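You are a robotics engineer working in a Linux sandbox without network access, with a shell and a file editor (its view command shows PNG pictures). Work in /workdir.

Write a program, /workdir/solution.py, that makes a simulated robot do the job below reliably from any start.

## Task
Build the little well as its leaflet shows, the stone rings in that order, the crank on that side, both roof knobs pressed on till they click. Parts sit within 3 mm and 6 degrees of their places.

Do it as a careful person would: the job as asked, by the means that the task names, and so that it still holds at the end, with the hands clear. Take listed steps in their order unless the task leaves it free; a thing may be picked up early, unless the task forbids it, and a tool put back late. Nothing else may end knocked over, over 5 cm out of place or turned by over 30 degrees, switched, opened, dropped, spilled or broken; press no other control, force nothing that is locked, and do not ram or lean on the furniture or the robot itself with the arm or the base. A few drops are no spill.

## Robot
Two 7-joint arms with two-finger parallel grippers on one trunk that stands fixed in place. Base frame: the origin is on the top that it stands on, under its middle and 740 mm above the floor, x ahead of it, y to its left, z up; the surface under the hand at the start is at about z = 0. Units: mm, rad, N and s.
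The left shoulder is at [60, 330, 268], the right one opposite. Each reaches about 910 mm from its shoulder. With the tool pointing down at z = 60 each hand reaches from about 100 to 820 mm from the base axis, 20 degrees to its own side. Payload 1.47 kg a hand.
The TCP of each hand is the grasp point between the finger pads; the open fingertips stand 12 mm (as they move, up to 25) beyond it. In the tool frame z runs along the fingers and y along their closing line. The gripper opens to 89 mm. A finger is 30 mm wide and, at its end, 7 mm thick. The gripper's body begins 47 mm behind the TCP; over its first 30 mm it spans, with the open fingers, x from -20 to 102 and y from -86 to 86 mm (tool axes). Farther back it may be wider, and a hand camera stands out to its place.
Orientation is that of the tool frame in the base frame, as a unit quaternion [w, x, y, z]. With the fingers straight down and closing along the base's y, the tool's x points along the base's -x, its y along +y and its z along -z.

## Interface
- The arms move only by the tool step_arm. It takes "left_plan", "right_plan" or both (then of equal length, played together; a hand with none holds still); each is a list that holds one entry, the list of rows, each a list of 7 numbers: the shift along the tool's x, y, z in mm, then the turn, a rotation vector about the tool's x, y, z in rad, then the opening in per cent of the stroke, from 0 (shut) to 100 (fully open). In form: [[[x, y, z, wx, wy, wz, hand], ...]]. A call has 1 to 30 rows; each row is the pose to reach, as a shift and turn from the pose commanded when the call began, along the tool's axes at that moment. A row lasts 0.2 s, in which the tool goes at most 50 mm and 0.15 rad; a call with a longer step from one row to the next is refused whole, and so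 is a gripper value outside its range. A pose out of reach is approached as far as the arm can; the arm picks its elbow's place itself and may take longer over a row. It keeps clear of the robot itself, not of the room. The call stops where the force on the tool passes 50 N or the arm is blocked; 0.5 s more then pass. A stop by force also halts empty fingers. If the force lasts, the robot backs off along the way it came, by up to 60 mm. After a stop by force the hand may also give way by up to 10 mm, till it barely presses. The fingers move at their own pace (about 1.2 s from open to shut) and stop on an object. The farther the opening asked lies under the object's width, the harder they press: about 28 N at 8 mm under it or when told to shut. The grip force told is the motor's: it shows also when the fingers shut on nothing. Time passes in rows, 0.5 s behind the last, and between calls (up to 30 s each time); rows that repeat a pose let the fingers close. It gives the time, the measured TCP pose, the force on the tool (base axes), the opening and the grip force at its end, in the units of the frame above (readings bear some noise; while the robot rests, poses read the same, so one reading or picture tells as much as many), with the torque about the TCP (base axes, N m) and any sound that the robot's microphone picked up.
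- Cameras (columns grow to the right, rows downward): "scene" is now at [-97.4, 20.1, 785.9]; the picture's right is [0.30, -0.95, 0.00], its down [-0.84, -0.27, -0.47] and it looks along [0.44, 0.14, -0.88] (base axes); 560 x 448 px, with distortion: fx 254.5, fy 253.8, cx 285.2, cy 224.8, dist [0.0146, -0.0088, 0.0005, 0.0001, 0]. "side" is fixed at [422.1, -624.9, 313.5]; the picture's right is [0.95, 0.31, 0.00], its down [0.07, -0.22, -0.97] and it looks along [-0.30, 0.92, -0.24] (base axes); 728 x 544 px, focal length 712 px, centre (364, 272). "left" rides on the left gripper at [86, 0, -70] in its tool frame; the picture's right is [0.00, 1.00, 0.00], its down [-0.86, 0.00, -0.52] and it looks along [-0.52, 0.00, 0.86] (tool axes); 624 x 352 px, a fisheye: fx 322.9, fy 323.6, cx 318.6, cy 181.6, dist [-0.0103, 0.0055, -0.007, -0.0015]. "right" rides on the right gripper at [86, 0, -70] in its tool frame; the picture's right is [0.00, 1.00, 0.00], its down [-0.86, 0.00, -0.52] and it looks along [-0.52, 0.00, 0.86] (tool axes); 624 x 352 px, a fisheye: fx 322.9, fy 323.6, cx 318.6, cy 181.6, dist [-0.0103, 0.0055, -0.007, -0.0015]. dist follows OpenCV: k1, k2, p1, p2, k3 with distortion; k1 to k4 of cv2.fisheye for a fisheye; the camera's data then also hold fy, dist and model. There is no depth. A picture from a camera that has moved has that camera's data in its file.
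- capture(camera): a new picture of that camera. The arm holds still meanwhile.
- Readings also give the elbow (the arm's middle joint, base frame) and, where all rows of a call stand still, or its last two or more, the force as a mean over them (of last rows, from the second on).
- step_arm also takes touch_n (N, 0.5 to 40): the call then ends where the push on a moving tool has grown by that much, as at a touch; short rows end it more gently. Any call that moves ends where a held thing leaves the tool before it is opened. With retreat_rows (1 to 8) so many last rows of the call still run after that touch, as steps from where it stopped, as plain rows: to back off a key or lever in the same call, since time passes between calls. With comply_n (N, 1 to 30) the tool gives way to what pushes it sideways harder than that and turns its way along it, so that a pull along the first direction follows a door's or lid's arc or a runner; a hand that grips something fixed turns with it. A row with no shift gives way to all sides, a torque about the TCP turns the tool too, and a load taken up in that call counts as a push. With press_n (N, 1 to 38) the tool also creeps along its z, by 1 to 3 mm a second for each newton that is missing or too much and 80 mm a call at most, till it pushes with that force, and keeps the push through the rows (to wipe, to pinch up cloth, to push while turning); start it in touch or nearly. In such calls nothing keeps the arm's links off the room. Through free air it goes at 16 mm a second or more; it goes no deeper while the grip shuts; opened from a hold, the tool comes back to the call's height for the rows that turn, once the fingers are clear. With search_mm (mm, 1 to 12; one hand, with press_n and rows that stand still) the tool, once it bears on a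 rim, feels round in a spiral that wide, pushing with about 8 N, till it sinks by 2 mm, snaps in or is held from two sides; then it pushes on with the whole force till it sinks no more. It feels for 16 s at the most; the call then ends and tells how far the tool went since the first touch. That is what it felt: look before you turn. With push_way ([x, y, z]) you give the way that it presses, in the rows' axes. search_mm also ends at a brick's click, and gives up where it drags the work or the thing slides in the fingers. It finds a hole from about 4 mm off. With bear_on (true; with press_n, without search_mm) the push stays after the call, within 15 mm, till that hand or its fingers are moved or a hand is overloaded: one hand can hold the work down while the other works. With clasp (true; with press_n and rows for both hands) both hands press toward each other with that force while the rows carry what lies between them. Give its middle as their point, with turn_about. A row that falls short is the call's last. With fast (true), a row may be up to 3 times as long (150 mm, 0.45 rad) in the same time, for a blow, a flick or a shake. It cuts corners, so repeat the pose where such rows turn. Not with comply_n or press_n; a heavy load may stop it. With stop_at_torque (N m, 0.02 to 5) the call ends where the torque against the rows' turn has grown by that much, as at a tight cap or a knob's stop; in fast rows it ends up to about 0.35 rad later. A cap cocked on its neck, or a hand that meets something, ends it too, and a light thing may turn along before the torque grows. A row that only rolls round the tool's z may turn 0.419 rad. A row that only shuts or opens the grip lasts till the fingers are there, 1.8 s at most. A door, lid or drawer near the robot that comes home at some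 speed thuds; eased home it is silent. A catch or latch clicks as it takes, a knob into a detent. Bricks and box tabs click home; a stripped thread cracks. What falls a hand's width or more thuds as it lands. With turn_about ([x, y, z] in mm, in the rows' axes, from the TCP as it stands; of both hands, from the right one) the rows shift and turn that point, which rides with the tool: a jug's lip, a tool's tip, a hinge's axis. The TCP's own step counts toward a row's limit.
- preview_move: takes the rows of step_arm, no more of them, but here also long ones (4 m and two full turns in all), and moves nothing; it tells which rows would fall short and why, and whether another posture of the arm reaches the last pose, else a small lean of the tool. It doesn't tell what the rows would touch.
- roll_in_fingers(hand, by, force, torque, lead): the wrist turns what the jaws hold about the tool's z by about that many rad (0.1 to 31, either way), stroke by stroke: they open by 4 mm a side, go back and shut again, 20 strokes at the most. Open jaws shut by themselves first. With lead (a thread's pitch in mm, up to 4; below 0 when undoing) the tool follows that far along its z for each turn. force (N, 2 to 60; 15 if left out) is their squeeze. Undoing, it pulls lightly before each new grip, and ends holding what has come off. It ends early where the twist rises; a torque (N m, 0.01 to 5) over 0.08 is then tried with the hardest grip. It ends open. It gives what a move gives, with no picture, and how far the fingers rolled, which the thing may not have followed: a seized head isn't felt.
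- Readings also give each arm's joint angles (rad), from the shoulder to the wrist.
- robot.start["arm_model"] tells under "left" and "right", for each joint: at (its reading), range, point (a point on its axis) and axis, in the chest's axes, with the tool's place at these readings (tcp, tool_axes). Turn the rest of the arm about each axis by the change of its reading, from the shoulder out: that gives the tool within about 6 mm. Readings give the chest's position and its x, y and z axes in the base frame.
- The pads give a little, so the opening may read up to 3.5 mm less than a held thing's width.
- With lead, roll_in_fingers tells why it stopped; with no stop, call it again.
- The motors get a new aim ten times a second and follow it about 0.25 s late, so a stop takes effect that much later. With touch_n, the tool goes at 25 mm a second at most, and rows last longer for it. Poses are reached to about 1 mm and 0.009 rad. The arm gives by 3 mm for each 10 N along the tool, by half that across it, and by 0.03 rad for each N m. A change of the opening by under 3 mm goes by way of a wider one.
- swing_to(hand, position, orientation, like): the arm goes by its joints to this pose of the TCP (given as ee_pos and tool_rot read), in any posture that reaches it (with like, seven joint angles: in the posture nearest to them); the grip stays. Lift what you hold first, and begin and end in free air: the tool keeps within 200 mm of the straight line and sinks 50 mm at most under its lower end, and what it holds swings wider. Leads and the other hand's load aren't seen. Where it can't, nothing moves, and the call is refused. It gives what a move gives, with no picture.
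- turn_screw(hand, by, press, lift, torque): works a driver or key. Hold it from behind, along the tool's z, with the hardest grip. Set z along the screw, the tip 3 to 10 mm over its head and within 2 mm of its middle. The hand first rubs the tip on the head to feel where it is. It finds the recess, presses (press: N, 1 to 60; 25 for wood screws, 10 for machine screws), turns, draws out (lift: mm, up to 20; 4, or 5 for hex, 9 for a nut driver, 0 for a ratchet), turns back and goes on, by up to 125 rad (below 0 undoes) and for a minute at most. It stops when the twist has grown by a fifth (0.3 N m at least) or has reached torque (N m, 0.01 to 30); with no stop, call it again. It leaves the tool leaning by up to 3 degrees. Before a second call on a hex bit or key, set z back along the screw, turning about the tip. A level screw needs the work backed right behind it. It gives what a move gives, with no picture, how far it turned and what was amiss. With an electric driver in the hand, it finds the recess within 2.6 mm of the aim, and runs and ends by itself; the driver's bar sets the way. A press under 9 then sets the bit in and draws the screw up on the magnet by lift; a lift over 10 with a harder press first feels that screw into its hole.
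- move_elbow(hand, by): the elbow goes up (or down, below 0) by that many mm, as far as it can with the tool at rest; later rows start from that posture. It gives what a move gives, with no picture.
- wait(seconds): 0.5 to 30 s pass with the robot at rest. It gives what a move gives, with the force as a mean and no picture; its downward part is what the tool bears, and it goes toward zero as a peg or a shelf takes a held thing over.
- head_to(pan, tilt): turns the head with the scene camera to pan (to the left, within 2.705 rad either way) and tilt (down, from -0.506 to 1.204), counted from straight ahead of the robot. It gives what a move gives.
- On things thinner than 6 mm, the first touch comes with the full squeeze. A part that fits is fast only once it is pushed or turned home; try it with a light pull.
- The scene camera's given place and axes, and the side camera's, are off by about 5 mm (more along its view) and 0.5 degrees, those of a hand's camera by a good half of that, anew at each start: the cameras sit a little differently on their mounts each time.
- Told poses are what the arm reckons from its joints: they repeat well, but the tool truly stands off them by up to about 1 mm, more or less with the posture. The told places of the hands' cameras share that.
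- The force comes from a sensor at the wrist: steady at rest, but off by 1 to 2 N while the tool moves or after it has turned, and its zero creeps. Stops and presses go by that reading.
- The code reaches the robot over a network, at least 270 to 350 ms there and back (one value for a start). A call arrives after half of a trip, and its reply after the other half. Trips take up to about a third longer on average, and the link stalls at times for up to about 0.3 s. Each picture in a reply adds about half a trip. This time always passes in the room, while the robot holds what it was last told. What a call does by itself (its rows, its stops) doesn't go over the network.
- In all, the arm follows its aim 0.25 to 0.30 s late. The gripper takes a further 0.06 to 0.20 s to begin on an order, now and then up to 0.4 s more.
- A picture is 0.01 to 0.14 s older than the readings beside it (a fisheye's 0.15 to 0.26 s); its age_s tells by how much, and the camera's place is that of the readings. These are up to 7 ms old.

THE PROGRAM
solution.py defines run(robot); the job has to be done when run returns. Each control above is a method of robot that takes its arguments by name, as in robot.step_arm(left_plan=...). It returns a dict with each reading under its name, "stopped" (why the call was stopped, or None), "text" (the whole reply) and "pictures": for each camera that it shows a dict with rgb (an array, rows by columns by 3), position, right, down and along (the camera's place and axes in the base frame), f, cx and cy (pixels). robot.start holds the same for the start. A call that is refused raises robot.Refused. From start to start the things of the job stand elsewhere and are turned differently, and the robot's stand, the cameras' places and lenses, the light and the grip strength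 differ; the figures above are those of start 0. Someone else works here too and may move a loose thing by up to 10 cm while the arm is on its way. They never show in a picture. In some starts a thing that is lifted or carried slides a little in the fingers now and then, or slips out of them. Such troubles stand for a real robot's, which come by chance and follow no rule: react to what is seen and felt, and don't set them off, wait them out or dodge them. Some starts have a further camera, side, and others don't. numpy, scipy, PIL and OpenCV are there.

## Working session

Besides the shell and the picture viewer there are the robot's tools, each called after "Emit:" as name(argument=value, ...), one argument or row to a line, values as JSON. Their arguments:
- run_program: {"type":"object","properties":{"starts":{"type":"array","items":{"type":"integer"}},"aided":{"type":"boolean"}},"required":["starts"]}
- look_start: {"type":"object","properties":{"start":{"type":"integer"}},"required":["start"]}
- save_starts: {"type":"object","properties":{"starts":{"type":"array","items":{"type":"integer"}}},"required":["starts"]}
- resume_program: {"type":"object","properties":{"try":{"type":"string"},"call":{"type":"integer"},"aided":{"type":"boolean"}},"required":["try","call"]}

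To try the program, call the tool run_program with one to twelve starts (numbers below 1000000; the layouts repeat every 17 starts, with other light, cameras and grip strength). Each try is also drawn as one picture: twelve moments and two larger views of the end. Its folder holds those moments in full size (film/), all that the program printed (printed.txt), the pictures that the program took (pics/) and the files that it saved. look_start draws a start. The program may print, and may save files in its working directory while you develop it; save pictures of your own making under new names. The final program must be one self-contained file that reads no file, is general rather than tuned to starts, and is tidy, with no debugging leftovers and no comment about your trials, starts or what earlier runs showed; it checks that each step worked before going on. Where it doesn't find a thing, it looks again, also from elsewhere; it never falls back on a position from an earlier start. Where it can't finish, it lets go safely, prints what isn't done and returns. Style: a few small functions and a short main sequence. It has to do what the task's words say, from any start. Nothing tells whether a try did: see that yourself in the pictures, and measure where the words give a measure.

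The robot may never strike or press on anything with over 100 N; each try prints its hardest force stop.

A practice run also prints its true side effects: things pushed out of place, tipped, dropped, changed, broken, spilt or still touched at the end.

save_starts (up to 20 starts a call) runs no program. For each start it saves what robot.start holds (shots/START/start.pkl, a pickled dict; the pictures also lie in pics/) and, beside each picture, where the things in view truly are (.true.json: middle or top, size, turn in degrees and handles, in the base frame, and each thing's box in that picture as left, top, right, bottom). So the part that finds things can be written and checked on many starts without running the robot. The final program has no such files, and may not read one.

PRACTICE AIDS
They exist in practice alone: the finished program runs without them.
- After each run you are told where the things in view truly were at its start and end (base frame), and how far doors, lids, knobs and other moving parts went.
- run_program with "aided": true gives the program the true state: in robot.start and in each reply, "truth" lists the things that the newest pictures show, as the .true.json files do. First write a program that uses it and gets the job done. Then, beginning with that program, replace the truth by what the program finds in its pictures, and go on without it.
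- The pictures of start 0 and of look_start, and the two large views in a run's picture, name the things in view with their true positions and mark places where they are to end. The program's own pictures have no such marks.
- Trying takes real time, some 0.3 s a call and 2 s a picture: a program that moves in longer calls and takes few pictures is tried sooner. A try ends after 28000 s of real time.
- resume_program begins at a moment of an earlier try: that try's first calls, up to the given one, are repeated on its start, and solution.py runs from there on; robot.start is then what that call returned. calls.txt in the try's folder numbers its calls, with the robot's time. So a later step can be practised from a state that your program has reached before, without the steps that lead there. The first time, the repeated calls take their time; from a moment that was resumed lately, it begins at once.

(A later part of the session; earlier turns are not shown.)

```bash
cd /workdir; ls; wc -l src/*.py; cat src/00_head.py src/10_geometry.py src/20_parts.py
```

```text
build.sh
dev
lf.sh
lg.sh
pics
resume.sh
runs
shots
solution.py
src
start0
   16 src/00_head.py
  170 src/10_geometry.py
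  130 src/20_parts.py
  281 src/30_sight.py
  321 src/40_arm.py
  244 src/50_room.py
   66 src/55_leaflet.py
  231 src/60_pick.py
  233 src/70_put.py
   85 src/80_job.py
 1777 total
"""Builds the little well that its leaflet shows.

The hand camera is calibrated on the well's base, the leaflet is read, and each part is found by
fitting its shape to the edges in the pictures. A part is looked at again before it is gripped, in
the fingers and in its place. Lengths are in mm, angles in degrees (joints in rad), poses are 4 x 4.
"""
import itertools
import re
from collections import namedtuple

import cv2
import numpy as np
from numpy.linalg import inv, norm
from scipy.optimize import least_squares
from scipy.sparse.csgraph import dijkstra
from scipy.spatial.transform import Rotation
# ---------------------------------------------------------------- poses and solids

def shift(x=0.0, y=0.0, z=0.0):
    pose = np.eye(4)
    pose[:3, 3] = x, y, z
    return pose


def turn(x=0.0, y=0.0, z=0.0):
    """The pose turned by a rotation vector in degrees."""
    pose = np.eye(4)
    pose[:3, :3] = cv2.Rodrigues(np.radians([x, y, z], dtype=float))[0]
    return pose


def twist(six):
    return shift(*six[:3]) @ turn(*six[3:])


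def untwist(pose):
    return np.r_[pose[:3, 3], Rotation.from_matrix(pose[:3, :3]).as_rotvec(degrees=True)]


def spins(period):
    return np.array([turn(z=yaw) for yaw in range(0, 360, period or 15)])


def moved(pose, points):
    return np.asarray(points, float) @ pose[:3, :3].T + pose[:3, 3]


def spot(pose):
    return pose[:3, 3]


def heading(pose):
    return np.degrees(np.arctan2(pose[1, 0], pose[0, 0]))


def tilt(pose):
    return np.degrees(np.arccos(np.clip(pose[..., 2, 2], -1, 1)))


def is_upright(pose):
    return tilt(pose) < 45


def unit(vectors):
    return vectors / (norm(vectors, axis=-1, keepdims=True) + 1e-9)


def grid(*axes):
    return np.stack(np.meshgrid(*axes, indexing="ij"), -1)


def dots(x, y, z):
    return grid(x, y, z).reshape(-1, 3).astype(float)


Solid = namedtuple("Solid", "kind pose half")  # a flat one is only an outline, as of a hole


def box(x, y, z, pose=np.eye(4)):
    """A block given by its ranges along x, y and z."""
    ends = np.array([x, y, z], float)
    return Solid("box", pose @ shift(*ends.mean(1)), np.ptp(ends, axis=1) / 2)


def rod(radius, z, pose=np.eye(4)):
    return Solid("rod", pose @ shift(z=np.mean(z)), np.array([radius, radius, np.ptp(z) / 2]))


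def ball(radius, middle):
    return Solid("ball", shift(*middle), np.full(3, float(radius)))


def square(half, z, pose=np.eye(4)):
    return box((-half, half), (-half, half), z, pose)


def placed(pose, solids):
    return [solid._replace(pose=pose @ solid.pose) for solid in solids]


def local(solid, points):
    return (points - solid.pose[:3, 3]) @ solid.pose[:3, :3]


def distance(solids, points):
    """How far each point is from the nearest solid; below zero inside."""
    nearest = np.full(points.shape[:-1], 1e4)
    for solid in solids:
        p = np.abs(local(solid, points))
        if solid.kind == "ball":
            over = norm(p, axis=-1, keepdims=True) - solid.half[0]
        elif solid.kind == "rod":
            over = np.stack([norm(p[..., :2], axis=-1), p[..., 2]], -1) - solid.half[1:]
        else:
            over = p - solid.half
        nearest = np.minimum(nearest, norm(np.maximum(over, 0), axis=-1) + np.minimum(over.max(-1), 0))
    return nearest


def hidden(solids, points, eye, swell=-0.25):
    """Which points the solids hide from the eye."""
    result = np.zeros(len(points), bool)
    for solid in solids:
        if solid.half[2] == 0:
            continue
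        p, half = local(solid, points), solid.half + swell
        d = local(solid, eye) - p + 1e-9
        ends = np.stack([(-half - p) / d, (half - p) / d])
        first, last = np.maximum(ends.min(0).max(1), 0), np.minimum(ends.max(0).min(1), 1)
        if solid.kind != "box":
            n = 2 if solid.kind == "rod" else 3
            a, b = (d[:, :n] ** 2).sum(1), (p * d)[:, :n].sum(1)
            root = np.sqrt(np.maximum(b * b - a * ((p[:, :n] ** 2).sum(1) - half[0] ** 2), 0))
            first, last = np.maximum(first, (-b - root) / a), np.minimum(last, (-b + root) / a)
        result |= first < last
    return result


def curves(solid, eye, step):
    """The edges and contours of a solid as seen from the eye: runs of points in its own frame."""
    def line(a, b):
        return np.linspace(a, b, int(norm(np.subtract(a, b)) / step) + 3)

    def circle(middle, u, v):
        t = np.linspace(0, 2 * np.pi, int(2 * np.pi * norm(u) / step) + 9)[:, None]
        return middle + np.cos(t) * u + np.sin(t) * v

    r, _, h = solid.half
    if solid.kind == "ball":
        u = unit(np.cross(eye, [0.6, 0.8, 0.001]))
        return [circle(0, r * u, r * unit(np.cross(eye, u)))]
    levels = {h, -h}
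    if solid.kind == "box":
        corners = list(itertools.product((r, -r), (solid.half[1], -solid.half[1]), levels))
        return [line(a, b) for a, b in itertools.combinations(corners, 2) if np.not_equal(a, b).sum() == 1]
    runs = [circle([0, 0, z], np.array([r, 0, 0]), np.array([0, r, 0])) for z in levels]
    if h and norm(eye[:2]) > r:
        for t in np.arctan2(eye[1], eye[0]) + np.array([1, -1]) * np.arccos(r / norm(eye[:2])):
            runs.append(line([r * np.cos(t), r * np.sin(t), -h], [r * np.cos(t), r * np.sin(t), h]))
    return runs


def outline(solids, eye, step):
    """Points along all edges and contours, with the way each runs."""
    runs = [moved(solid.pose, run) for solid in solids for run in curves(solid, local(solid, eye), step)]
    return (np.concatenate([(run[1:] + run[:-1]) / 2 for run in runs]),
            unit(np.concatenate([run[1:] - run[:-1] for run in runs])))


def skin(solids, step):
    """Points spread over the solids' edges and round their sides."""
    return np.vstack([outline(solids, eye, step)[0] for eye in 1e4 * np.eye(3)[1:]])


def dropped(shape, pose, solids):
    """The pose in which a shape comes to rest straight below, on the table or on low solids."""
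    points, middle = skin(placed(pose, shape), 6), spot(pose @ shape[0].pose)
    levels = np.arange(72)[:, None]
    ground = (levels * (distance(solids, points * (1, 1, 0) + levels[..., None] * (0, 0, 1)) < 1.2)).max(0)
    if not ground.any() and points[:, 2].min() > -1:
        return pose
    slopes = dots(*2 * [np.linspace(-0.7, 0.7, 71)], [0])
    rises = (ground - points[:, 2] - slopes @ (points - middle).T).max(1)
    best = np.argmin(rises + norm(slopes, axis=1))
    about_y, about_x, _ = np.degrees(np.arcsin(slopes[best]))
    return shift(*middle + (0, 0, rises[best])) @ turn(about_x, -about_y) @ shift(*-middle) @ pose
# ---------------------------------------------------------------- the kit and the robot as solids

# A paint is a tint and its spread; a tint is log brightness, red over green and green over blue against the table.
PAINTS = {"wood": ((-0.5, 0.19, 0.1), (0.5, 0.07, 0.12)), "pine": ((-0.38, 0.18, 0.19), (0.5, 0.07, 0.12)),
          "brass": ((-0.46, 0.2, 0.44), (0.5, 0.07, 0.17)), "tin": ((-0.85, -0.02, -0.12), (0.4, 0.05, 0.08)),
          "green": ((-0.58, -0.07, 0.03), (0.3, 0.04, 0.06)), "slate": ((-0.85, 0.01, -0.13), (0.3, 0.05, 0.07)),
          "grey": ((-0.35, 0, -0.03), (0.35, 0.04, 0.04)), "cream": ((-0.28, 0.04, 0.05), (0.35, 0.04, 0.04)),
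          "red": ((-0.47, 0.23, -0.02), (0.5, 0.07, 0.07)), "print": ((-0.66, -0.02, -0.05), (0.3, 0.06, 0.08)),
          "lit tin": ((-0.2, -0.04, -0.065), (0.35, 0.025, 0.035))}

# The probes are points that show the paint; after a turn by the period about z the part looks the same.
# If it can fall over, it then lies in one of these poses. If it is tipped up, a roll about x brings it down again.
Kind = namedtuple("Kind", "shape paint probes period pinch lying rolls", defaults=[None, (), ()])
# The fingers close on this width, along y turned by one of the yaws and of the rolls, at one of the points
# (the first is the one to build with); their tips reach so deep past that point.
Pinch = namedtuple("Pinch", "width points depth yaws rolls", defaults=[(0,), (0,)])
ANY_YAW = range(0, 180, 15)


def ring(paint, radius):
    probes = np.array([spot(turn(z=angle) @ shift(22.7, 0, 12)) for angle in range(0, 360, 30)])
    return Kind([rod(radius, (0.8, 12)), rod(19.3, (12, 12))], paint, probes, 0, Pinch(2 * radius, [(0, 0, 6)], 4, ANY_YAW))


def windlass(roll):
    shape = [rod(7.9, (-44, 44), ALONG_X), rod(2.9, (-59, 68.4), ALONG_X), rod(8.6, (-12.8, 12.8), ALONG_X),
             box((65, 67.6), (0, 20.2), (-2, 2)), rod(2.6, (67.6, 82.3), shift(y=18) @ ALONG_X)]
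    return Kind(placed(shift(z=8) @ turn(x=roll), shape), "wood", dots((-40, -30, -20, 20, 30, 40), [0], [8]), 360,
                Pinch(16, dots((0, 28, -28), [0], [8]), 6, rolls=(0, 15, -15, 30, -30)))


def on_edge(kind, thickness, roll):
    """A flat part as it stands on its narrow side."""
    height = 2 * kind.shape[0].half[1]
    pose = shift(0, thickness / 2, height / 2) @ turn(x=90)
    probes = moved(pose, kind.probes) * (1, 0, 1)
    pinch = Pinch(thickness, np.multiply(kind.pinch.points, (1, 0, 0)) + (0, 0, height - 3), 3)
    return Kind(placed(pose, kind.shape) + placed(turn(z=180) @ pose, kind.shape[1:]), kind.paint,
                probes[probes[:, 2] > height - 16], 180, pinch, rolls=(roll, -roll))


def on_back(roof):
    """The roof as it lies on its ridge and one eave, with the other side standing up."""
    pose = shift(z=31) @ turn(x=-134.7)
    pinch = Pinch(2, dots((0, 25, -25), [29], [53]), 4, rolls=(-9,))
    return Kind(placed(pose, roof.shape), roof.paint, moved(pose, roof.probes), 360, pinch, rolls=(73,))


ALONG_X = turn(y=90)
SHAFT, SEAT = shift(0, 8.2, 14), shift(-44.9, -32.2, 14)
SOCKETS = [shift(-52, 20, 14), shift(52, 20, 14)]
NESTS = [shift(-30, 0, 5), shift(30, 0, 5)]
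SHEET = shift(z=6) @ turn(x=60)
KINDS = {
    "base": Kind([box((-77.9, 77.9), (-55.7, 55.7), (0, 12.5)), rod(18.3, (0, 46), SHAFT), rod(15.2, (46, 46), SHAFT),
                  rod(14.3, (0, 5.6), SEAT), rod(11.3, (5.6, 5.6), SEAT),
                  *(square(10.3, (0, 18.1), socket) for socket in SOCKETS),
                  *(square(6.4, (18.1, 18.1), socket) for socket in SOCKETS)],
                 "green", dots((-70, -20, 25, 70), (-48, -10, 48), [12]), 360),
    "leaflet": Kind([box((-210, 210), (0, 300), (-2, 0), SHEET), box((78.5, 169.5), (11, 77.5), (0, 0), SHEET),
                     *(box((-201, 201), (7.5, top), (0, 0), SHEET) for top in (94.5, 182, 269.5)),
                     *(box(u, (95, 269), (0, 0), SHEET) for u in ((-101, 0), (0, 101)))],
                    "print", moved(SHEET, dots((85, 110, 135, 160), (18, 40), [0])), 360),
    "block": Kind([box((-50, 50), (-18, 18), (0, 5)), *(square(17, (0, 18), nest) for nest in NESTS)],
                  "pine", dots((-42, -18, 18, 42), (-12, 12), [23]), 180),
    "grey ring": ring("grey", 26.7),
    "cream ring": ring("cream", 26.7),
    "red ring": ring("red", 28.7),
    "pail": Kind([rod(9.9, (0.5, 22.2)), rod(8.35, (22.2, 22.2)),
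                  *(rod(0.65, (-3.5, 3.5), shift(z=22.5) @ turn(y=angle) @ shift(z=9.25) @ ALONG_X) for angle in (-66, -22, 22, 66))],
                 "tin", dots((-3, 3), (-4.5, 4.5), [22]), 180,
                 Pinch(20, [(0, 0, 16)], 6, (0, 20, -20, 40, -40))),
    "post": Kind([square(5.9, (0, 111.7)), rod(2.95, (111.7, 156.5)), box((-4, 4), (-18.4, -6), (74.5, 78.5)),
                  *(box((-4, 4), y, (78.5, 87.2)) for y in ((-18.4, -15.4), (-7.9, -6)))],
                 "wood", dots([0], [0], range(30, 110, 10)), 360,
                 Pinch(12, dots([0], [0], (102, 58, 30)), 10, (0, 90)), [shift(z=6) @ ALONG_X @ turn(z=-90)]),
    "windlass": windlass(-17),
    "beam": Kind([box((-64, 64), (-8, 8), (0, 10)), *(rod(4.15, (10, 10), shift(x)) for x in (-52, 52))],
                 "wood", dots((-60, -40, -20, 0, 20, 40, 60), [0], [10]), 180, Pinch(16, dots((0, 28, -28, 54, -54), [0], [5]), 3)),
    "roof": Kind([box((-70, 70), (-7, 7), (9, 37)), *(rod(4.15, (37, 37), shift(x)) for x in (-52, 52)),
                  *(box((-70, 70), (0, 42), (-2, 0), turn(z=way) @ shift(0, 7, 27) @ turn(x=-35.5)) for way in (0, 180))],
                 "slate", dots((-60, -20, 20, 60), (-28, 28), [12]), 180, Pinch(14, dots((0, 25, -25), [0], [33]), 4.5)),
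    "knob": Kind([rod(7.2, (7.8, 11.1)), rod(6.7, (0.5, 7.8)), ball(6.8, (0, 0, 11.1)), rod(3.6, (0.5, 0.5))],
                 "brass", dots((-2, 2), (-2, 2), [9]), 0, Pinch(15, [(0, 0, 10.4)], 7.4, ANY_YAW),
                 [shift(z=6.7) @ turn(y=86), shift(z=11.4) @ turn(y=116)]),
}
TUMBLED = {"windlass": [windlass(roll) for roll in (197, 50, 90, 130, 270)],
           "beam": [on_edge(KINDS["beam"], 10, 42)], "roof": [on_back(KINDS["roof"])],
           "pail": [KINDS["pail"]._replace(paint="lit tin", probes=dots((-3, 3), (-4, 4), (6, 16)), pinch=Pinch(20, [(0, 0, 16)], 6, ANY_YAW),
                                           lying=[shift(z=9.6) @ ALONG_X @ turn(z=roll) for roll in (90, 30, 150)])],
           **{name: [on_edge(kind, 12, 25)] for name, kind in KINDS.items() if "ring" in name}}
BRACKET_PROBES = np.vstack([dots((-2.5, 0, 2.5), (-10, -13.5), [77]), dots((-2.5, 2.5), [-17], (78, 82, 85.5))])
TABLE = [box((-500, 1500), (-1500, 1500), (-50, 0))]

# The arm stretched upward, from its foot with y outward: link, the ends of a capsule and its radius.
LINKS = [(1, (0, 0, 170), (0, 10, 267), 50), (2, (0, -70, 267), (0, -70, 365), 52),
         (2, (0, 0, 365), (0, 0, 440), 48), (3, (0, 0, 440), (40, -10, 560), 52),
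         (4, (52, 75, 560), (-15, 75, 660), 48), (4, (-25, 0, 660), (-25, 0, 740), 45),
         (5, (-25, 0, 800), (-25, -55, 903), 40), (6, (-25, 10, 903), (-101, 0, 903), 44),
         (6, (-101, 0, 940), (-101, 0, 1010), 43)]
HEAD_POLE = [rod(47, (0, 80)), box((-95, 70), (-27, 27), (80, 104)),
             rod(20, (0, 800), pose=shift(-2, 0, 104) @ turn(y=-14.3))]
# The robot refuses to bring these spheres, which ride on the tool, nearer to the arm's column.
GUARD = np.array([(-5, 49, -6, 41), (-5, -49, -6, 41), (0, 75, -54, 32), (0, -75, -54, 32), (-41, 0, -87, 38), (110, 0, -113, 41)])
DOWN = turn(y=180)
FULLY_OPEN = 88.8


def fingertip(opening):
    """How far the fingertips stand beyond the TCP."""
    return np.sqrt(55 ** 2 - (opening / 2 - 8.9) ** 2) - 30


def fingers(opening):
    tip, gap = fingertip(opening), opening / 2
    return [solid for side in (np.eye(4), turn(z=180)) for solid in placed(side, [
        box((-15, 15), (gap, gap + 7), (tip - 9, tip)), box((-15, 15), (gap, gap + 13), (-70, tip - 8)),
        box((-15, 15), (gap, gap + 45), (-80, tip - 45))])]


def hand_spheres(opening):
    """The gripper with its camera as rows of x, y, z and radius in the tool frame."""
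    tip, gap = fingertip(opening), opening / 2
    finger = [(x, gap + 3.5, tip - 3.5, 3.5) for x in (-11, -4, 4, 11)]
    finger += [(x, gap + y, tip, 0) for x in (-15, 15) for y in (0, 7)]
    finger += [(x, gap + 6.5, tip - back, 6.5) for x in (-9, 0, 9) for back in (14, 24, 34, 44)]
    finger += [(x, gap + 20, tip - 55, 10) for x in (-6, 6)]
    finger += [(x, 42 + 0.41 * opening, -45 - 0.29 * opening, 11) for x in (-5, 5)]
    finger += [(0, 30, -74, 26), (0, 28, -105, 32), (0, 8, -74, 26), (-47, 8, -92, 18), (88, 4, -80, 21)]
    return np.vstack([finger, np.multiply(finger, (1, -1, 1, 1)), [(60, 0, -104, 10), (0, 0, -135, 43)]])
```

```bash
cd /workdir; cat src/30_sight.py
```

```text
# ---------------------------------------------------------------- pictures and fitting shapes to them

def camera_pose(picture):
    return np.vstack([np.column_stack([picture[key] for key in ("right", "down", "along", "position")]), (0, 0, 0, 1)])


class View:
    """A picture from an arm's fisheye camera, with the tool's pose and what the arm itself hides."""

    def __init__(self, picture, arm):
        self.told = camera_pose(picture)
        self.focus = np.array([picture["f"], picture["fy"]])
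        self.middle = np.array([picture["cx"], picture["cy"]])
        self.bend = np.r_[1, picture["dist"]][::-1]
        self.arm, self.tool = arm, arm.pose
        self.screens = placed(arm.pose, fingers(arm.opening)) + arm.solids(range(1, 4))
        self.rgb = cv2.GaussianBlur(picture["rgb"].astype(np.float32), (0, 0), 0.7)
        level = cv2.GaussianBlur(self.rgb, (0, 0), 4) + 0.15 * np.median(self.rgb)
        self.slopes = [cv2.Sobel(self.rgb, -1, dx, 1 - dx, scale=1 / 8) / level for dx in (1, 0)]
        self.noise = float(np.median(norm(self.slopes[0], axis=-1)))
        tint = np.log(self.rgb + 1) @ np.float32([[1 / 3, 1, 0], [1 / 3, -1, 1], [1 / 3, 0, -1]])
        self.tint = tint - np.median(tint[tint[..., 0] > np.percentile(tint[..., 0], 30)], 0)

    @property
    def camera(self):
        return self.told @ self.arm.mount_error

    def project(self, points, camera=None):
        """The pixels of points; those outside the lens's field get one far outside the picture."""
        p = moved(inv(self.camera if camera is None else camera), points)
        off = norm(p[..., :2], axis=-1) + 1e-9
        angle = np.arctan2(off, p[..., 2])
        r = np.where(angle < 1.03, angle * np.polyval(self.bend, angle ** 2), 9)
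        return p[..., :2] * (r / off)[..., None] * self.focus + self.middle

    def frames(self, pixels, rim=3):
        return ((pixels > rim) & (pixels < np.array(self.rgb.shape[1::-1]) - 1 - rim)).all(-1)

    def sees(self, points, screens=()):
        flat = points.reshape(-1, 3)
        clear = ~hidden([*self.screens, *screens], flat, spot(self.camera), 1.0)
        return (self.frames(self.project(flat)) & clear).reshape(points.shape[:-1])

    def tints(self, points):
        return sample(self.tint, self.project(points)[None])[0]


def sample(image, pixels):
    pixels = pixels.astype(np.float32)
    return cv2.remap(image, pixels[..., 0], pixels[..., 1], cv2.INTER_LINEAR, borderMode=cv2.BORDER_REPLICATE)


class Edges:
    """The visible edges of solids in one view, and the picture's edges across each of them."""
    STEP = 0.5

    def __init__(self, solids, view, screens):
        self.view, eye = view, spot(view.camera)
        points, ways = outline(solids, eye, max(1.0, norm(eye - spot(solids[0].pose)) / 120))
        seen = view.sees(points, screens) & ~hidden(solids, points, eye) & (points[:, 2] > 1.5)
        self.share = seen.sum() / max(1, (~hidden(solids, points, eye) & (points[:, 2] > 1.5)).sum())
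        self.points, self.pixels = points[seen], view.project(points[seen])
        self.along = unit(view.project(self.points + 0.2 * ways[seen]) - self.pixels)
        self.across = self.along @ [[0, 1], [-1, 0]]

    def offsets(self, motion=np.eye(4), camera=None):
        """How many pixels each edge moves across itself with this motion of the solids."""
        return ((self.view.project(moved(motion, self.points), camera) - self.pixels) * self.across).sum(1)

    def peaks(self, span):
        """Offsets across the edges, and the strength (0 to 1) of each picture edge that runs alike."""
        steps = np.arange(-np.ceil(span) - 1, np.ceil(span) + 1.1, self.STEP)
        line = self.pixels[:, None] + steps[:, None] * self.across[:, None]
        slope = np.stack([sum(sample(part, line + k * self.along[:, None]) for k in (-1.2, 0, 1.2)) / 3
                          for part in self.view.slopes], -1)
        across = norm((slope * self.across[:, None, None]).sum(-1), axis=-1)
        along = norm((slope * self.along[:, None, None]).sum(-1), axis=-1)
        before, at, after = across[:, :-2], across[:, 1:-1], across[:, 2:]
        clean = np.maximum(at - along[:, 1:-1] - self.view.noise, 0)
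        strength = (at > before) & (at >= after)
        exact = steps[1:-1] + self.STEP / 2 * (before - after) / np.minimum(before - 2 * at + after, -1e-9)
        return exact, strength * clean / (clean + self.view.noise + 0.012)

    def nearest(self, span):
        """The offset of the picture edge that belongs to each edge, and how sure that is."""
        offsets, strength = self.peaks(span)
        merit = strength * np.exp(-(offsets / span) ** 2)
        best = np.arange(len(merit)), merit.argmax(1)
        return np.clip(offsets[best], -2 * span, 2 * span), merit[best]


Fit = namedtuple("Fit", "pose score seen kind", defaults=[None])
NOTHING = Fit(None, 0.0, 0.0)


def fit(shape, pose, views, reach, screens=(), axes=None, search=True):
    """Moves a shape onto the pictures' edges, by up to reach: three shifts and turns along the axes."""
    reach = np.array(reach, float)
    free = np.flatnonzero(reach)
    pivot = shift(*spot(pose)) if axes is None else axes
    total = np.zeros(6)

    def motion(six):
        return pivot @ twist(six) @ inv(pivot)

    def look():
        every = [Edges(placed(motion(total) @ pose, shape), view, screens) for view in views]
        every = [edges for edges in every if len(edges.points) > 5]
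        back = inv(motion(total))
        return every, [np.stack([edges.offsets(motion(total + 0.1 * np.eye(6)[k]) @ back) * 10 for k in free], 1)
                       for edges in every]

    dice = np.random.default_rng(0)
    for share in (1, 0.3) if search else ():
        every, rates = look()
        if not every:
            return Fit(pose, 0.0, 0.0)
        trials = dice.uniform(-1, 1, (2000, len(free))) * reach[free] * share
        merit = 0
        for edges, rate in zip(every, rates):
            offsets = trials @ rate.T
            strength = edges.peaks(min(np.abs(offsets).max(), 40))[1]
            blur = max(0.7, 0.2 * offsets.std()) / Edges.STEP
            strength = cv2.GaussianBlur(strength, (2 * int(3 * blur) + 1, 1), blur) * 2.5 * blur
            columns = np.rint(offsets / Edges.STEP + strength.shape[1] // 2).astype(int)
            merit += np.minimum(strength, 1)[np.arange(len(rate)), columns.clip(0, strength.shape[1] - 1)].sum(1)
        total[free] += trials[np.argmax(merit)]
    for span in (2.5, 1.8, 1.2, 1.2):
        every, rates = look()
        if not every:
            return Fit(pose, 0.0, 0.0)
        offsets, merit = np.hstack([edges.nearest(span) for edges in every])
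        rate, prior = np.vstack(rates), 6 / reach[free] ** 2
        total[free] += np.linalg.solve((rate.T * merit) @ rate + np.diag(prior),
                                       rate.T @ (merit * offsets) - prior * total[free])
    return Fit(motion(total) @ pose, float(merit.mean()), float(sum(edges.share for edges in every)))


def calibrate(arm, shape, pose, views):
    """Works out how the arm's camera truly sits from views of a shape on the table; gives the shape's pose."""
    spread = np.array([5, 5, 5, 0.3, 0.3, 0.3, 50, 50, 0.2, 0.4, 0.4, 10])
    for reach in (12, 2):
        seen = [fit(shape, pose, [view], (reach, reach, reach, 1, 1, 3)).pose for view in views]
        every = [Edges(placed(at, shape), view, ()) for at, view in zip(seen, views)]
        level = shift(*spot(pose)[:2]) @ turn(z=heading(pose))

        def misses(x):
            return np.hstack([edges.offsets(level @ twist(x[6:]) @ inv(at), edges.view.told @ twist(x[:6]))
                              * 12 / np.sqrt(len(edges.points)) for at, edges in zip(seen, every)] + [x / spread])

        found = least_squares(misses, np.zeros(12)).x
        arm.mount_error, pose = twist(found[:6]), level @ twist(found[6:])
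    return pose


def likeness(paint, tints):
    middle, spread = PAINTS[paint]
    return np.exp(-(((tints - middle) / spread) ** 2).sum(-1) / 2)


def paint_match(kind, pose, views, screens):
    """How well the pictures show the kind's paint where the part would be, from 0 to 1."""
    probes = moved(pose, kind.probes)
    tints = np.vstack([view.tints(probes)[view.sees(probes, screens)] for view in views])
    return likeness(kind.paint, tints).sum() / (len(tints) + 0.5)


class Plan:
    """A piece of the table seen from above, put together from views for any height."""
    CELL = 2

    def __init__(self, views, middle, half, screens):
        self.views, self.screens, self.layers = views, screens, {}
        self.cells = grid(*(np.arange(m - h, m + h, self.CELL) for m, h in zip(middle, half)), [0])[:, :, 0]

    def layer(self, height):
        """For each view what it sees and its tints; and the edges of all, as vectors of twice their angle."""
        if height not in self.layers:
            points, seen, tints, edges = self.cells + (0, 0, height), [], [], 0
            for view in self.views:
                coarse = np.float32(view.sees(points[::3, ::3], self.screens))
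                seen.append(cv2.resize(cv2.erode(coarse, None), points.shape[1::-1]))
                pixels = view.project(points)
                tints.append(sample(view.tint, pixels))
                across, down = (sample(slope, pixels) for slope in view.slopes)
                u, v = (np.gradient(pixels, axis=axis).astype(np.float32) for axis in (0, 1))
                slope = across * (u[..., :1] + 1j * v[..., :1]) + down * (u[..., 1:] + 1j * v[..., 1:])
                strength = np.maximum(np.sqrt((across ** 2 + down ** 2).sum(-1)) - view.noise, 0)
                way = (slope ** 2).sum(-1)
                edges += seen[-1] * way / (abs(way) + 1e-9) * strength / (strength + view.noise + 0.012)
            shares = np.array(seen) / (sum(seen) + 0.3)
            edges = np.stack([edges.real, edges.imag], -1) / (sum(seen) + 0.3)[..., None]
            self.layers[height] = shares, np.array(tints), cv2.GaussianBlur(edges, (0, 0), 0.7).view(np.complex64)[..., 0]
        return self.layers[height]

    def read(self, maps, points, spots):
        """The values of maps (one for each point) at the points, when these are set down at each spot."""
        cells = spots[:, None] + np.rint(points[:, :2] / self.CELL).astype(int)
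        cells = cells.clip(0, np.array(self.cells.shape[:2]) - 1)
        return np.stack([one[cells[:, k, 0], cells[:, k, 1]] for k, one in enumerate(maps)], 1)

    def guesses(self, kind, rest, yaws, count=6):
        """Poses in which a part that rests like this may lie, the likeliest first."""
        solids, probes, above = placed(rest, kind.shape), moved(rest, kind.probes), np.array([0, 0, 1e4])
        points, ways = outline(solids, above, 1)
        keep = np.flatnonzero(~hidden(solids, points, above) & (abs(ways[:, 2]) < 0.9) & (points[:, 2] < 70))
        keep = keep[::len(keep) // 80 + 1]
        points, ways = points[keep], unit(ways[keep, :2]) @ (1, 1j)
        edges = [self.layer(5 * round(z / 5))[2] for z in points[:, 2]]
        shares, tints, _ = self.layer(5 * round(probes[:, 2].mean() / 5))
        paint = (shares * likeness(kind.paint, tints)).sum(0)
        painted, found = np.argwhere(paint > 0.25), []
        for yaw in yaws:
            turned = moved(turn(z=yaw), probes)
            spots = painted - np.rint(turned[len(turned) // 2, :2] / self.CELL).astype(int)
            match = self.read([paint] * len(probes), turned, spots).mean(1)
            spots, match = spots[match > 0.25], match[match > 0.25]
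            wanted = -(ways * np.exp(1j * np.radians(yaw))) ** 2
            merit = (self.read(edges, moved(turn(z=yaw), points), spots) * wanted.conj()).real.mean(1) * np.sqrt(match)
            found += [(merit[k], *(self.cells[0, 0, :2] + spots[k] * self.CELL), yaw) for k in np.argsort(-merit)[:400]]
        poses = []
        for _, x, y, yaw in sorted(found, reverse=True):
            pose = shift(x, y) @ turn(z=yaw) @ rest
            if all(np.abs(moved(pose, kind.probes) - moved(other, kind.probes)).max() > 12 for other in poses):
                poses.append(pose)
                if len(poses) == count:
                    break
        return poses


def settle(kind, pose, views, screens, reach=4, sway=0):
    """Fits a part to the views; the score also counts its paint, and is nil where little of it is seen.

    A part that doesn't simply rest on the table may also rise, sink and tilt by the sway."""
    probes = moved(pose, kind.probes)
    middle = probes.mean(0)
    sway *= not any(np.allclose(pose[2], rest[2], atol=0.02) for rest in (np.eye(4), *kind.lying))
    spin = np.clip(100 / (1 + norm((probes - middle)[:, :2], axis=1).max()), 4, 20) * bool(kind.period or tilt(pose) > 3)
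    found = fit(kind.shape, pose, views, (reach, reach, sway, 2 * sway, 2 * sway, spin), screens, shift(*middle))
    paint = paint_match(kind, found.pose, views, screens)
    return found._replace(score=found.score * np.sqrt(paint) * min(1, found.seen / 0.6), kind=kind)


def bracket_signs(pose, view, screens):
    """How much speaks for a post's bracket in this pose; below zero where it should show and doesn't."""
    shape = placed(pose, KINDS["post"].shape)
    edges, probes = Edges(shape[2:], view, [*shape[:2], *screens]), moved(pose, BRACKET_PROBES)
    paint = (likeness("brass", view.tints(probes)) - 0.2) * view.sees(probes, [*shape[:2], *screens])
    return paint.mean() + ((edges.nearest(1.5)[1].mean() - 0.25) * edges.share if len(edges.points) > 5 else 0)


def bail_signs(pose, view, screens):
    """The same for a pail's bail: a thin line, which can't be told where the rim is behind it."""
    arc = np.array([spot(shift(z=22.5) @ turn(y=angle) @ shift(z=9.25)) for angle in range(-72, 73, 4)])
    eye, pixels = spot(inv(pose) @ view.camera), view.project(moved(pose, arc))
    across = unit(np.gradient(pixels, axis=0)) @ [[0, 1], [-1, 0]] * view.focus / norm(eye)
    light = sample(view.tint[..., 0], pixels + np.add.outer((0, 1.4, -1.4), (-0.4, 0, 0.4)).reshape(9, 1, 1) * across)
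    over = light[:3] - light[3:].reshape(2, 3, -1)
    line = np.maximum(over.min(0), -over.max(0)).max(0).clip(0)
    behind = arc + (eye - arc) * (22.2 - arc[:, 2:]) / (eye[2] - arc[:, 2:])
    counts = np.clip(abs(norm(behind[:, :2], axis=1) - 9.1) - 1, 0, 1) * view.sees(moved(pose, arc), screens)
    return ((line / (line + 0.1) - 0.3) * counts).mean()


def faced(name, pose, views, screens):
    """Turns a post or a standing pail about its axis to where the views show its bracket or bail."""
    if name == "post":
        signs, yaws = bracket_signs, (0, 90, 180, 270)
    elif name == "pail" and is_upright(pose):
        signs, yaws = bail_signs, range(-90, 90, 2)
    else:
        return pose
    return max((pose @ turn(z=yaw) for yaw in yaws), key=lambda turned: sum(signs(turned, view, screens) for view in views))


def table_edge(view, beyond):
    """The strength and y of the longest step from light to dark that runs along x, beyond a given y."""
    cells = grid(spot(view.camera)[0] + np.arange(-200, 200, 8), np.arange(beyond, beyond + 500), [0])[:, :, 0]
    light = np.where(view.sees(cells), sample(view.tint[..., 0], view.project(cells)), np.nan)
    drop = np.sort(np.nan_to_num(light[:, :-6] - light[:, 6:], nan=-1), 0)[-24:].mean(0, where=np.arange(24)[:, None] < 8)
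    return drop.max(), beyond + 3 + drop.argmax()
```

```bash
cd /workdir; cat src/40_arm.py
```

```text
# ---------------------------------------------------------------- an arm

class Trouble(Exception):
    """A step didn't work out; it may be tried anew."""


class Refusal(Trouble):
    """The robot wouldn't make a move."""


class NoWay(Trouble):
    """There is no clear way to a place."""


def wrap(angle):
    return (angle + np.pi) % (2 * np.pi) - np.pi


class Arm:
    """Kinematics, clear paths and the moves of one arm. The room gives the solids to keep clear of."""

    def __init__(self, robot, name, room):
        self.robot, self.name, self.room = robot, name, room
        self.reply = robot.start
        self.grip, self.aim = self.opening, self.pose
        self.mount_error = np.eye(4)
        self.carry(None, None)
        self.clicked = False
        model = robot.start["arm_model"][name]
        chest = shift(*robot.start["chest position"])
        chest[:3, :3] = np.transpose(robot.start["chest axes"])
        # Near the end of a rolling joint's range the arm would swing its elbow about by itself.
        self.limits = np.array(model["range"]) + np.outer([0.13, 0, 0.13, 0, 0.13, 0, 0.13], (1, -1))
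        self.axes, self.pivots = unit(model["axis"] @ chest[:3, :3].T), moved(chest, model["point"])
        tool = shift(*model["tcp"])
        tool[:3, :3] = np.transpose(model["tool_axes"])
        upright = self.links(-np.array(model["at"]))
        self.flange = upright[7] @ chest @ tool
        self.axes = np.array([link[:3, :3] @ axis for link, axis in zip(upright, self.axes)])
        self.pivots = np.array([moved(link, pivot) for link, pivot in zip(upright, self.pivots)])
        self.foot = self.pivots[0] * (1, 1, 0)
        outward = np.array([1, np.sign(self.foot[1]), 1])
        self.spheres = np.array([(link, *(self.foot + outward * point), radius)
                                 for link, a, b, radius in LINKS for point in np.linspace(a, b, 3)])
        self.column = [rod(64, (0, 14), shift(*self.foot)), rod(50, (0, 200), shift(*self.foot)),
                       box((-105, 0), (-35, 35), (0, 70), shift(*self.foot))]
        self.mount = inv(self.pose) @ camera_pose(robot.start["pictures"][name])

    def reading(self, key):
        return np.array(self.reply[f"{self.name}_{key}"], float)

    @property
    def pose(self):
        pose = shift(*self.reading("ee_pos"))
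        pose[:3, :3] = Rotation.from_quat(np.roll(self.reading("tool_rot"), -1)).as_matrix()
        return pose

    @property
    def joints(self):
        return self.reading("joint angles")

    @property
    def opening(self):
        return float(self.reading("gripper_width"))

    @property
    def hand(self):
        """The gripper and its load as spheres in the tool's frame."""
        return np.vstack([hand_spheres(self.grip), self.load])

    def carry(self, part, held):
        """Notes which part the fingers hold, and its pose in the tool's frame."""
        self.part, self.held, self.load = part, held, np.zeros((0, 4))
        if part:
            points = np.unique(np.rint(outline(placed(held, part.kind.shape), spot(self.mount), 16)[0] / 3), axis=0) * 3
            self.load, part.pose = np.column_stack([points, np.full(len(points), 2)]), None

    def over(self, tools, rise):
        """The poses raised by so much. Close to its column the arm can rise only if it goes outward too."""
        outward, poses = (tools[..., :3, 3] - self.foot) * (1, 1, 0), np.array(tools)
        slope = np.maximum(122 - norm(outward, axis=-1, keepdims=True), 0) / 70
        poses[..., :3, 3] += rise * (slope * unit(outward) + (0, 0, 1))
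        return poses

    def leftmost(self):
        """The greatest y that the arm takes up."""
        return max((self.body(self.joints)[:, 1] + self.spheres[:, 4]).max(),
                   (moved(self.pose, self.hand[:, :3])[:, 1] + self.hand[:, 3]).max())

    def links(self, joints):
        """How each link has moved at these joint angles (of any number of postures)."""
        turns = Rotation.from_rotvec((joints[..., None] * self.axes).reshape(-1, 3)).as_matrix()
        steps = np.tile(np.eye(4), (*joints.shape, 1, 1))
        steps[..., :3, :3] = turns.reshape(*joints.shape, 3, 3)
        steps[..., :3, 3] = self.pivots - (steps[..., :3, :3] @ self.pivots[..., None])[..., 0]
        links = [np.broadcast_to(np.eye(4), (*joints.shape[:-1], 4, 4))]
        for k in range(7):
            links.append(links[-1] @ steps[..., k, :, :])
        return np.stack(links, -3)

    def tools(self, joints):
        return self.links(joints)[..., 7, :, :] @ self.flange

    def converge(self, joints, poses, rounds=14):
        """The nearest postures that reach the poses, and by how much they miss."""
        for _ in range(rounds):
            links = self.links(joints)
            tools = links[:, 7] @ self.flange
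            axes = (links[:, :7, :3, :3] @ self.axes[..., None])[..., 0]
            pivots = (links[:, :7, :3, :3] @ self.pivots[..., None])[..., 0] + links[:, :7, :3, 3]
            rates = np.concatenate([np.cross(axes, tools[:, None, :3, 3] - pivots) / 300, axes], -1)
            turns = Rotation.from_matrix(poses[:, :3, :3] @ tools[:, :3, :3].swapaxes(1, 2)).as_rotvec()
            miss = np.concatenate([(poses - tools)[:, :3, 3] / 300, turns], -1)
            step = (rates @ np.linalg.solve(rates.swapaxes(1, 2) @ rates + 1e-3 * np.eye(6), miss[..., None]))[..., 0]
            joints = joints + step / np.maximum(1, 2 * np.abs(step).max(1, keepdims=True))
        return joints, 300 * norm(miss, axis=1)

    def body(self, joints):
        """The middles of the links' spheres."""
        links = self.links(joints)[..., self.spheres[:, 0].astype(int), :, :]
        return (links[..., :3, :3] @ self.spheres[:, 1:4, None])[..., 0] + links[..., :3, 3]

    def solids(self, links):
        """The column and these links, as they stand."""
        return self.column + [ball(radius, middle) for middle, (link, *_, radius) in zip(self.body(self.joints), self.spheres)
                              if link in links]

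    def link_room(self, joints, solids):
        """How far the arm keeps from the solids and, with the hand, from itself."""
        link, radius, body = self.spheres[:, 0], self.spheres[:, 4], self.body(joints)
        room = (distance(solids, body[:, link > 1]) - radius[link > 1]).min(1)
        hand = hand_spheres(self.grip)
        hand, tools = hand[hand[:, 3] > 10], self.tools(joints)
        guard = self.hand_room(tools, GUARD, [rod(52, (0, 300), shift(*self.foot))])
        outer = np.concatenate([body[:, link > 4], hand[:, :3] @ tools[:, :3, :3].swapaxes(1, 2) + tools[:, None, :3, 3]], 1)
        sizes = np.r_[radius[link > 4], hand[:, 3]]
        apart = norm(outer[:, :, None] - body[:, None, link < 4], axis=-1) - sizes[:, None] - radius[link < 4]
        return np.min([room, guard, apart.min((1, 2)), (distance(self.column, outer) - sizes).min(1)], 0)

    @staticmethod
    def hand_room(tools, spheres, solids):
        """How far spheres that ride on the tool keep from the solids at each of its poses."""
        points = spheres[:, :3] @ tools[:, :3, :3].swapaxes(1, 2) + tools[:, None, :3, 3]
        return (distance(solids, points) - spheres[:, 3]).min(1)

    def spare(self, joints):
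        return np.minimum(joints - self.limits[:, 0], self.limits[:, 1] - joints)

    def postures(self, poses):
        """A good posture for each pose, and its cost: infinite where there is none."""
        poses, swivels = np.array(poses), np.array([-2, -1.4, -0.9, -0.5, -0.2, 0, 0.2, 0.5, 0.9, 1.4, 2])
        wrists = poses[:, :3, 3] - 200 * poses[:, :3, 2] - self.foot
        reach = np.clip(norm(wrists[:, :2], axis=1) / 700, 0.3, 0.9)[:, None]
        seeds = np.zeros((len(poses), len(swivels), 7))
        seeds[..., 0], seeds[..., 2] = np.arctan2(wrists[:, 1], wrists[:, 0])[:, None] - swivels, swivels
        seeds[..., 1], seeds[..., 3], seeds[..., 5] = 2.2 * reach - 1.4, 3.6 - 2.4 * reach, 1.2
        seeds[..., ::2] *= self.axes[::2, 2]
        seeds, goals = seeds.reshape(-1, 7), np.repeat(poses, len(swivels), 0)
        twisted = self.tools(seeds)[:, :3, :3].swapaxes(1, 2) @ goals[:, :3, :3]
        seeds[:, 6] = self.axes[6, 2] * np.arctan2(twisted[:, 1, 0] - twisted[:, 0, 1], twisted[:, 0, 0] + twisted[:, 1, 1])
        joints, miss = self.converge(seeds, goals)
        joints[:, ::2] = wrap(joints[:, ::2])
        spare, room = self.spare(joints), self.link_room(joints, self.room.fixed())
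        cost = (np.abs(joints - self.joints) @ [2, 2, 2, 2, 1, 1, 0.6] + 2 * joints[:, 4] ** 2 + joints[:, 2] ** 2
                + 150 * (np.maximum(0.35 - spare, 0) ** 2).sum(1) + (np.maximum(55 - room, 0) / 9) ** 2)
        cost[(miss > 1) | (spare.min(1) < 0.04) | (room < 12) | (joints[:, 3] < 0.55)] = np.inf
        best = np.arange(len(poses)) * len(swivels) + cost.reshape(len(poses), -1).argmin(1)
        return joints[best], cost[best]

    def follow(self, joints, poses, margin=10):
        """Whether the arm can go from each of the postures along its column of poses."""
        can = True
        for row in np.reshape(poses, (-1, len(joints), 4, 4)):
            joints, miss = self.converge(joints, row, 4)
            can &= (miss < 2) & (self.spare(joints).min(1) > 0.01) & (self.link_room(joints, self.room.fixed()) > margin)
        return can

    def swing_is_clear(self, a, b):
        """Whether the joints can go straight from a to b; an end that is tight itself allows as much."""
        joints = np.linspace(a, b, int(np.abs(b - a).max() / 0.03) + 3)
        tools, solids = self.tools(joints), self.room.solids()
        rooms = {24: self.link_room(joints, self.room.fixed()), 14: self.hand_room(tools, self.hand, solids + self.column)}
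        ramp = np.minimum(np.arange(len(joints)), 12)
        return all((room >= np.minimum(np.minimum(room[0] + ramp, room[-1] + ramp[::-1]) - 1.5, margin)).all()
                   for margin, room in rooms.items())

    def route(self, goal):
        """Postures that lead to the goal posture without touching anything, or None."""
        start, ends = self.joints, self.tools(np.array([self.joints, goal]))
        if self.swing_is_clear(start, goal):
            return [goal]
        between = self.tools((start + goal) / 2)
        rises = (25, 60, 110, 170, 240)
        offers = [shift(dx, dy, dz) @ pose for dz in rises for pose in (*ends, between)
                  for dx, dy in ((0, 0), (60, -50), (-40, -70))]
        offers += [shift(*(self.foot + (300, dy, dz))) @ turn(z=yaw) @ DOWN
                   for dy in (-150, 0) for dz in (260, 380) for yaw in (90, 180, 270)]
        joints, cost = self.postures(offers)
        joints = joints[np.isfinite(cost)]
        solids = self.room.solids() + self.column
        joints = joints[self.hand_room(self.tools(joints), self.hand, solids) > 12]
        nodes = [start, *joints, goal]
        places = self.tools(np.array(nodes))[:, :3, 3]
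        lengths = norm(np.array(nodes)[:, None] - nodes, axis=-1) + norm(places[:, None] - places, axis=-1) / 150 + 0.5
        clear, last = set(), len(nodes) - 1
        for _ in range(400):
            onward, chain = dijkstra(lengths, indices=last, return_predecessors=True)[1], [0]
            if onward[0] < 0:
                break
            while chain[-1] != last:
                chain.append(onward[chain[-1]])
            legs = list(zip(chain, chain[1:]))
            for a, b in legs[-1:] + legs[:-1]:
                if (a, b) not in clear and not self.swing_is_clear(nodes[a], nodes[b]):
                    lengths[a, b] = lengths[b, a] = np.inf
                    break
                clear.add((a, b))
            else:
                return [nodes[k] for k in chain[1:]]
        return None

    def call(self, control, aim, **arguments):
        """Runs a control that leads to the aim, and returns why it was stopped, if it was."""
        try:
            self.reply = getattr(self.robot, control)(**arguments)
        except self.robot.Refused as refusal:
            raise Refusal(f"the robot refused a move: {refusal}") from None
        miss = untwist(inv(aim) @ self.pose)
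        self.aim = aim if norm(miss[:3]) < 1.5 and norm(miss[3:]) < 1 and not self.reply["stopped"] else self.pose
        for sound in re.findall(r"snap|click|pop", " ".join(re.findall(r"heard:.*", self.reply["text"]))):
            self.clicked = sound != "pop"
        if self.part and self.opening < self.part.kind.pinch.width - 6:
            name = self.part.name
            self.carry(None, None)
            raise Trouble(f"the {name} slipped out of the fingers")
        return self.reply["stopped"]

    def swing(self, start, goal):
        """Goes by the joints. Close to its own column the arm refuses that, so such stretches are gone in rows."""
        pose = self.tools(goal)
        quaternion = np.roll(Rotation.from_matrix(pose[:3, :3]).as_quat(), 1)
        try:
            stop = self.call("swing_to", pose, hand=self.name, position=spot(pose).tolist(),
                             orientation=quaternion.tolist(), like=goal.tolist())
        except Refusal as refusal:
            log('refused', str(refusal), goal, spot(pose), self.link_room(np.array([start, goal]), self.room.fixed()))
            if np.abs(goal - start).max() > 0.25:
                self.swing(start, (start + goal) / 2)
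                return self.swing((start + goal) / 2, goal)
            stop = self.step(self.tools(np.linspace(start, goal, 9)[1:]))
            log('rows', self.joints - goal)
        if stop or np.abs(self.joints - goal).max() > 0.8:
            raise Trouble(f"a swing went astray: {stop}")

    def travel(self, poses, costs=0, then=None):
        """Swings to the best of the poses that can be reached and returns its index, or None if there is none.

        then gives for each pose one that the tool must be able to go on to in a straight line."""
        poses = np.array(poses)
        costs, ends = costs + np.zeros(len(poses)), poses if then is None else then
        clear = np.flatnonzero(self.hand_room(poses, self.hand, self.room.solids() + self.column) > 3)
        offers = []
        for these in ([poses] if then is None else [poses, then]) if len(clear) else ():
            joints, cost = self.postures(these[clear])
            offers += zip(cost + costs[clear] + 3 * (these is then), clear, self.converge(joints, poses[clear])[0])
        offers = sorted((offer for offer in offers if offer[0] < np.inf), key=lambda offer: offer[0])
        usable = ((k, joints) for _, k, joints in offers if self.follow(joints[None], [poses[k], *straight(poses[k], ends[k], 20)]))
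        for k, joints in itertools.islice(usable, 4):
            route = self.route(joints)
            if route:
                for start, goal in zip([self.joints, *route], route):
                    self.swing(start, goal)
                return k
        return None

    def step(self, poses, **options):
        sixes = [untwist(inv(self.aim) @ pose) for pose in poses]
        rows = [[*six[:3].tolist(), *np.radians(six[3:]).tolist(), 100 * min(self.grip / FULLY_OPEN, 1)] for six in sixes]
        stop = self.call("step_arm", poses[-1], **{f"{self.name}_plan": [rows]}, **options)
        if not stop and norm(spot(self.pose) - spot(poses[-1])) > 5:
            raise Trouble("a move fell short")
        return stop

    def move(self, pose, stride=25):
        """Goes straight to a near pose."""
        stop = self.step(straight(self.aim, pose, stride))
        if stop:
            raise Trouble(f"a move was stopped: {stop}")

    def feel(self, pose, stride, force):
        """Goes straight to a near pose unless it meets this force; tells whether it did."""
        return bool(self.step(straight(self.aim, pose, stride), touch_n=force))

    def can_move(self, pose):
        """Whether the straight way to a near pose is clear."""
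        poses = straight(self.aim, pose, 15)
        return (self.hand_room(np.array(poses), self.hand, self.room.solids() + self.column).min() > 5
                and self.follow(self.joints[None], poses, 22)[0])

        self.grip = opening
        return self.step([self.aim])

    def look(self):
        return View(self.robot.capture(camera=self.name)["pictures"][self.name], self)

    def view_poses(self, target, ways, distances):
        """Tool poses whose camera looks at the target along one of the ways, in any roll."""
        poses = []
        for way, far, roll in itertools.product(ways, distances, range(0, 360, 30)):
            camera = shift(*(target - far * way))
            camera[:3, :3] = Rotation.align_vectors([way], [[0, 0, 1]])[0].as_matrix()
            poses.append(camera @ turn(z=roll) @ inv(self.mount))
        return np.array(poses)


def straight(a, b, stride):
    """Up to 30 poses from a (left out) to b, about a stride and at most 7 degrees apart."""
    six = untwist(inv(a) @ b)
    count = min(int(max(norm(six[:3]) / stride, norm(six[3:]) / 7)) + 1, 30)
    return [a @ twist(six * k / count) for k in range(1, count + 1)]
```

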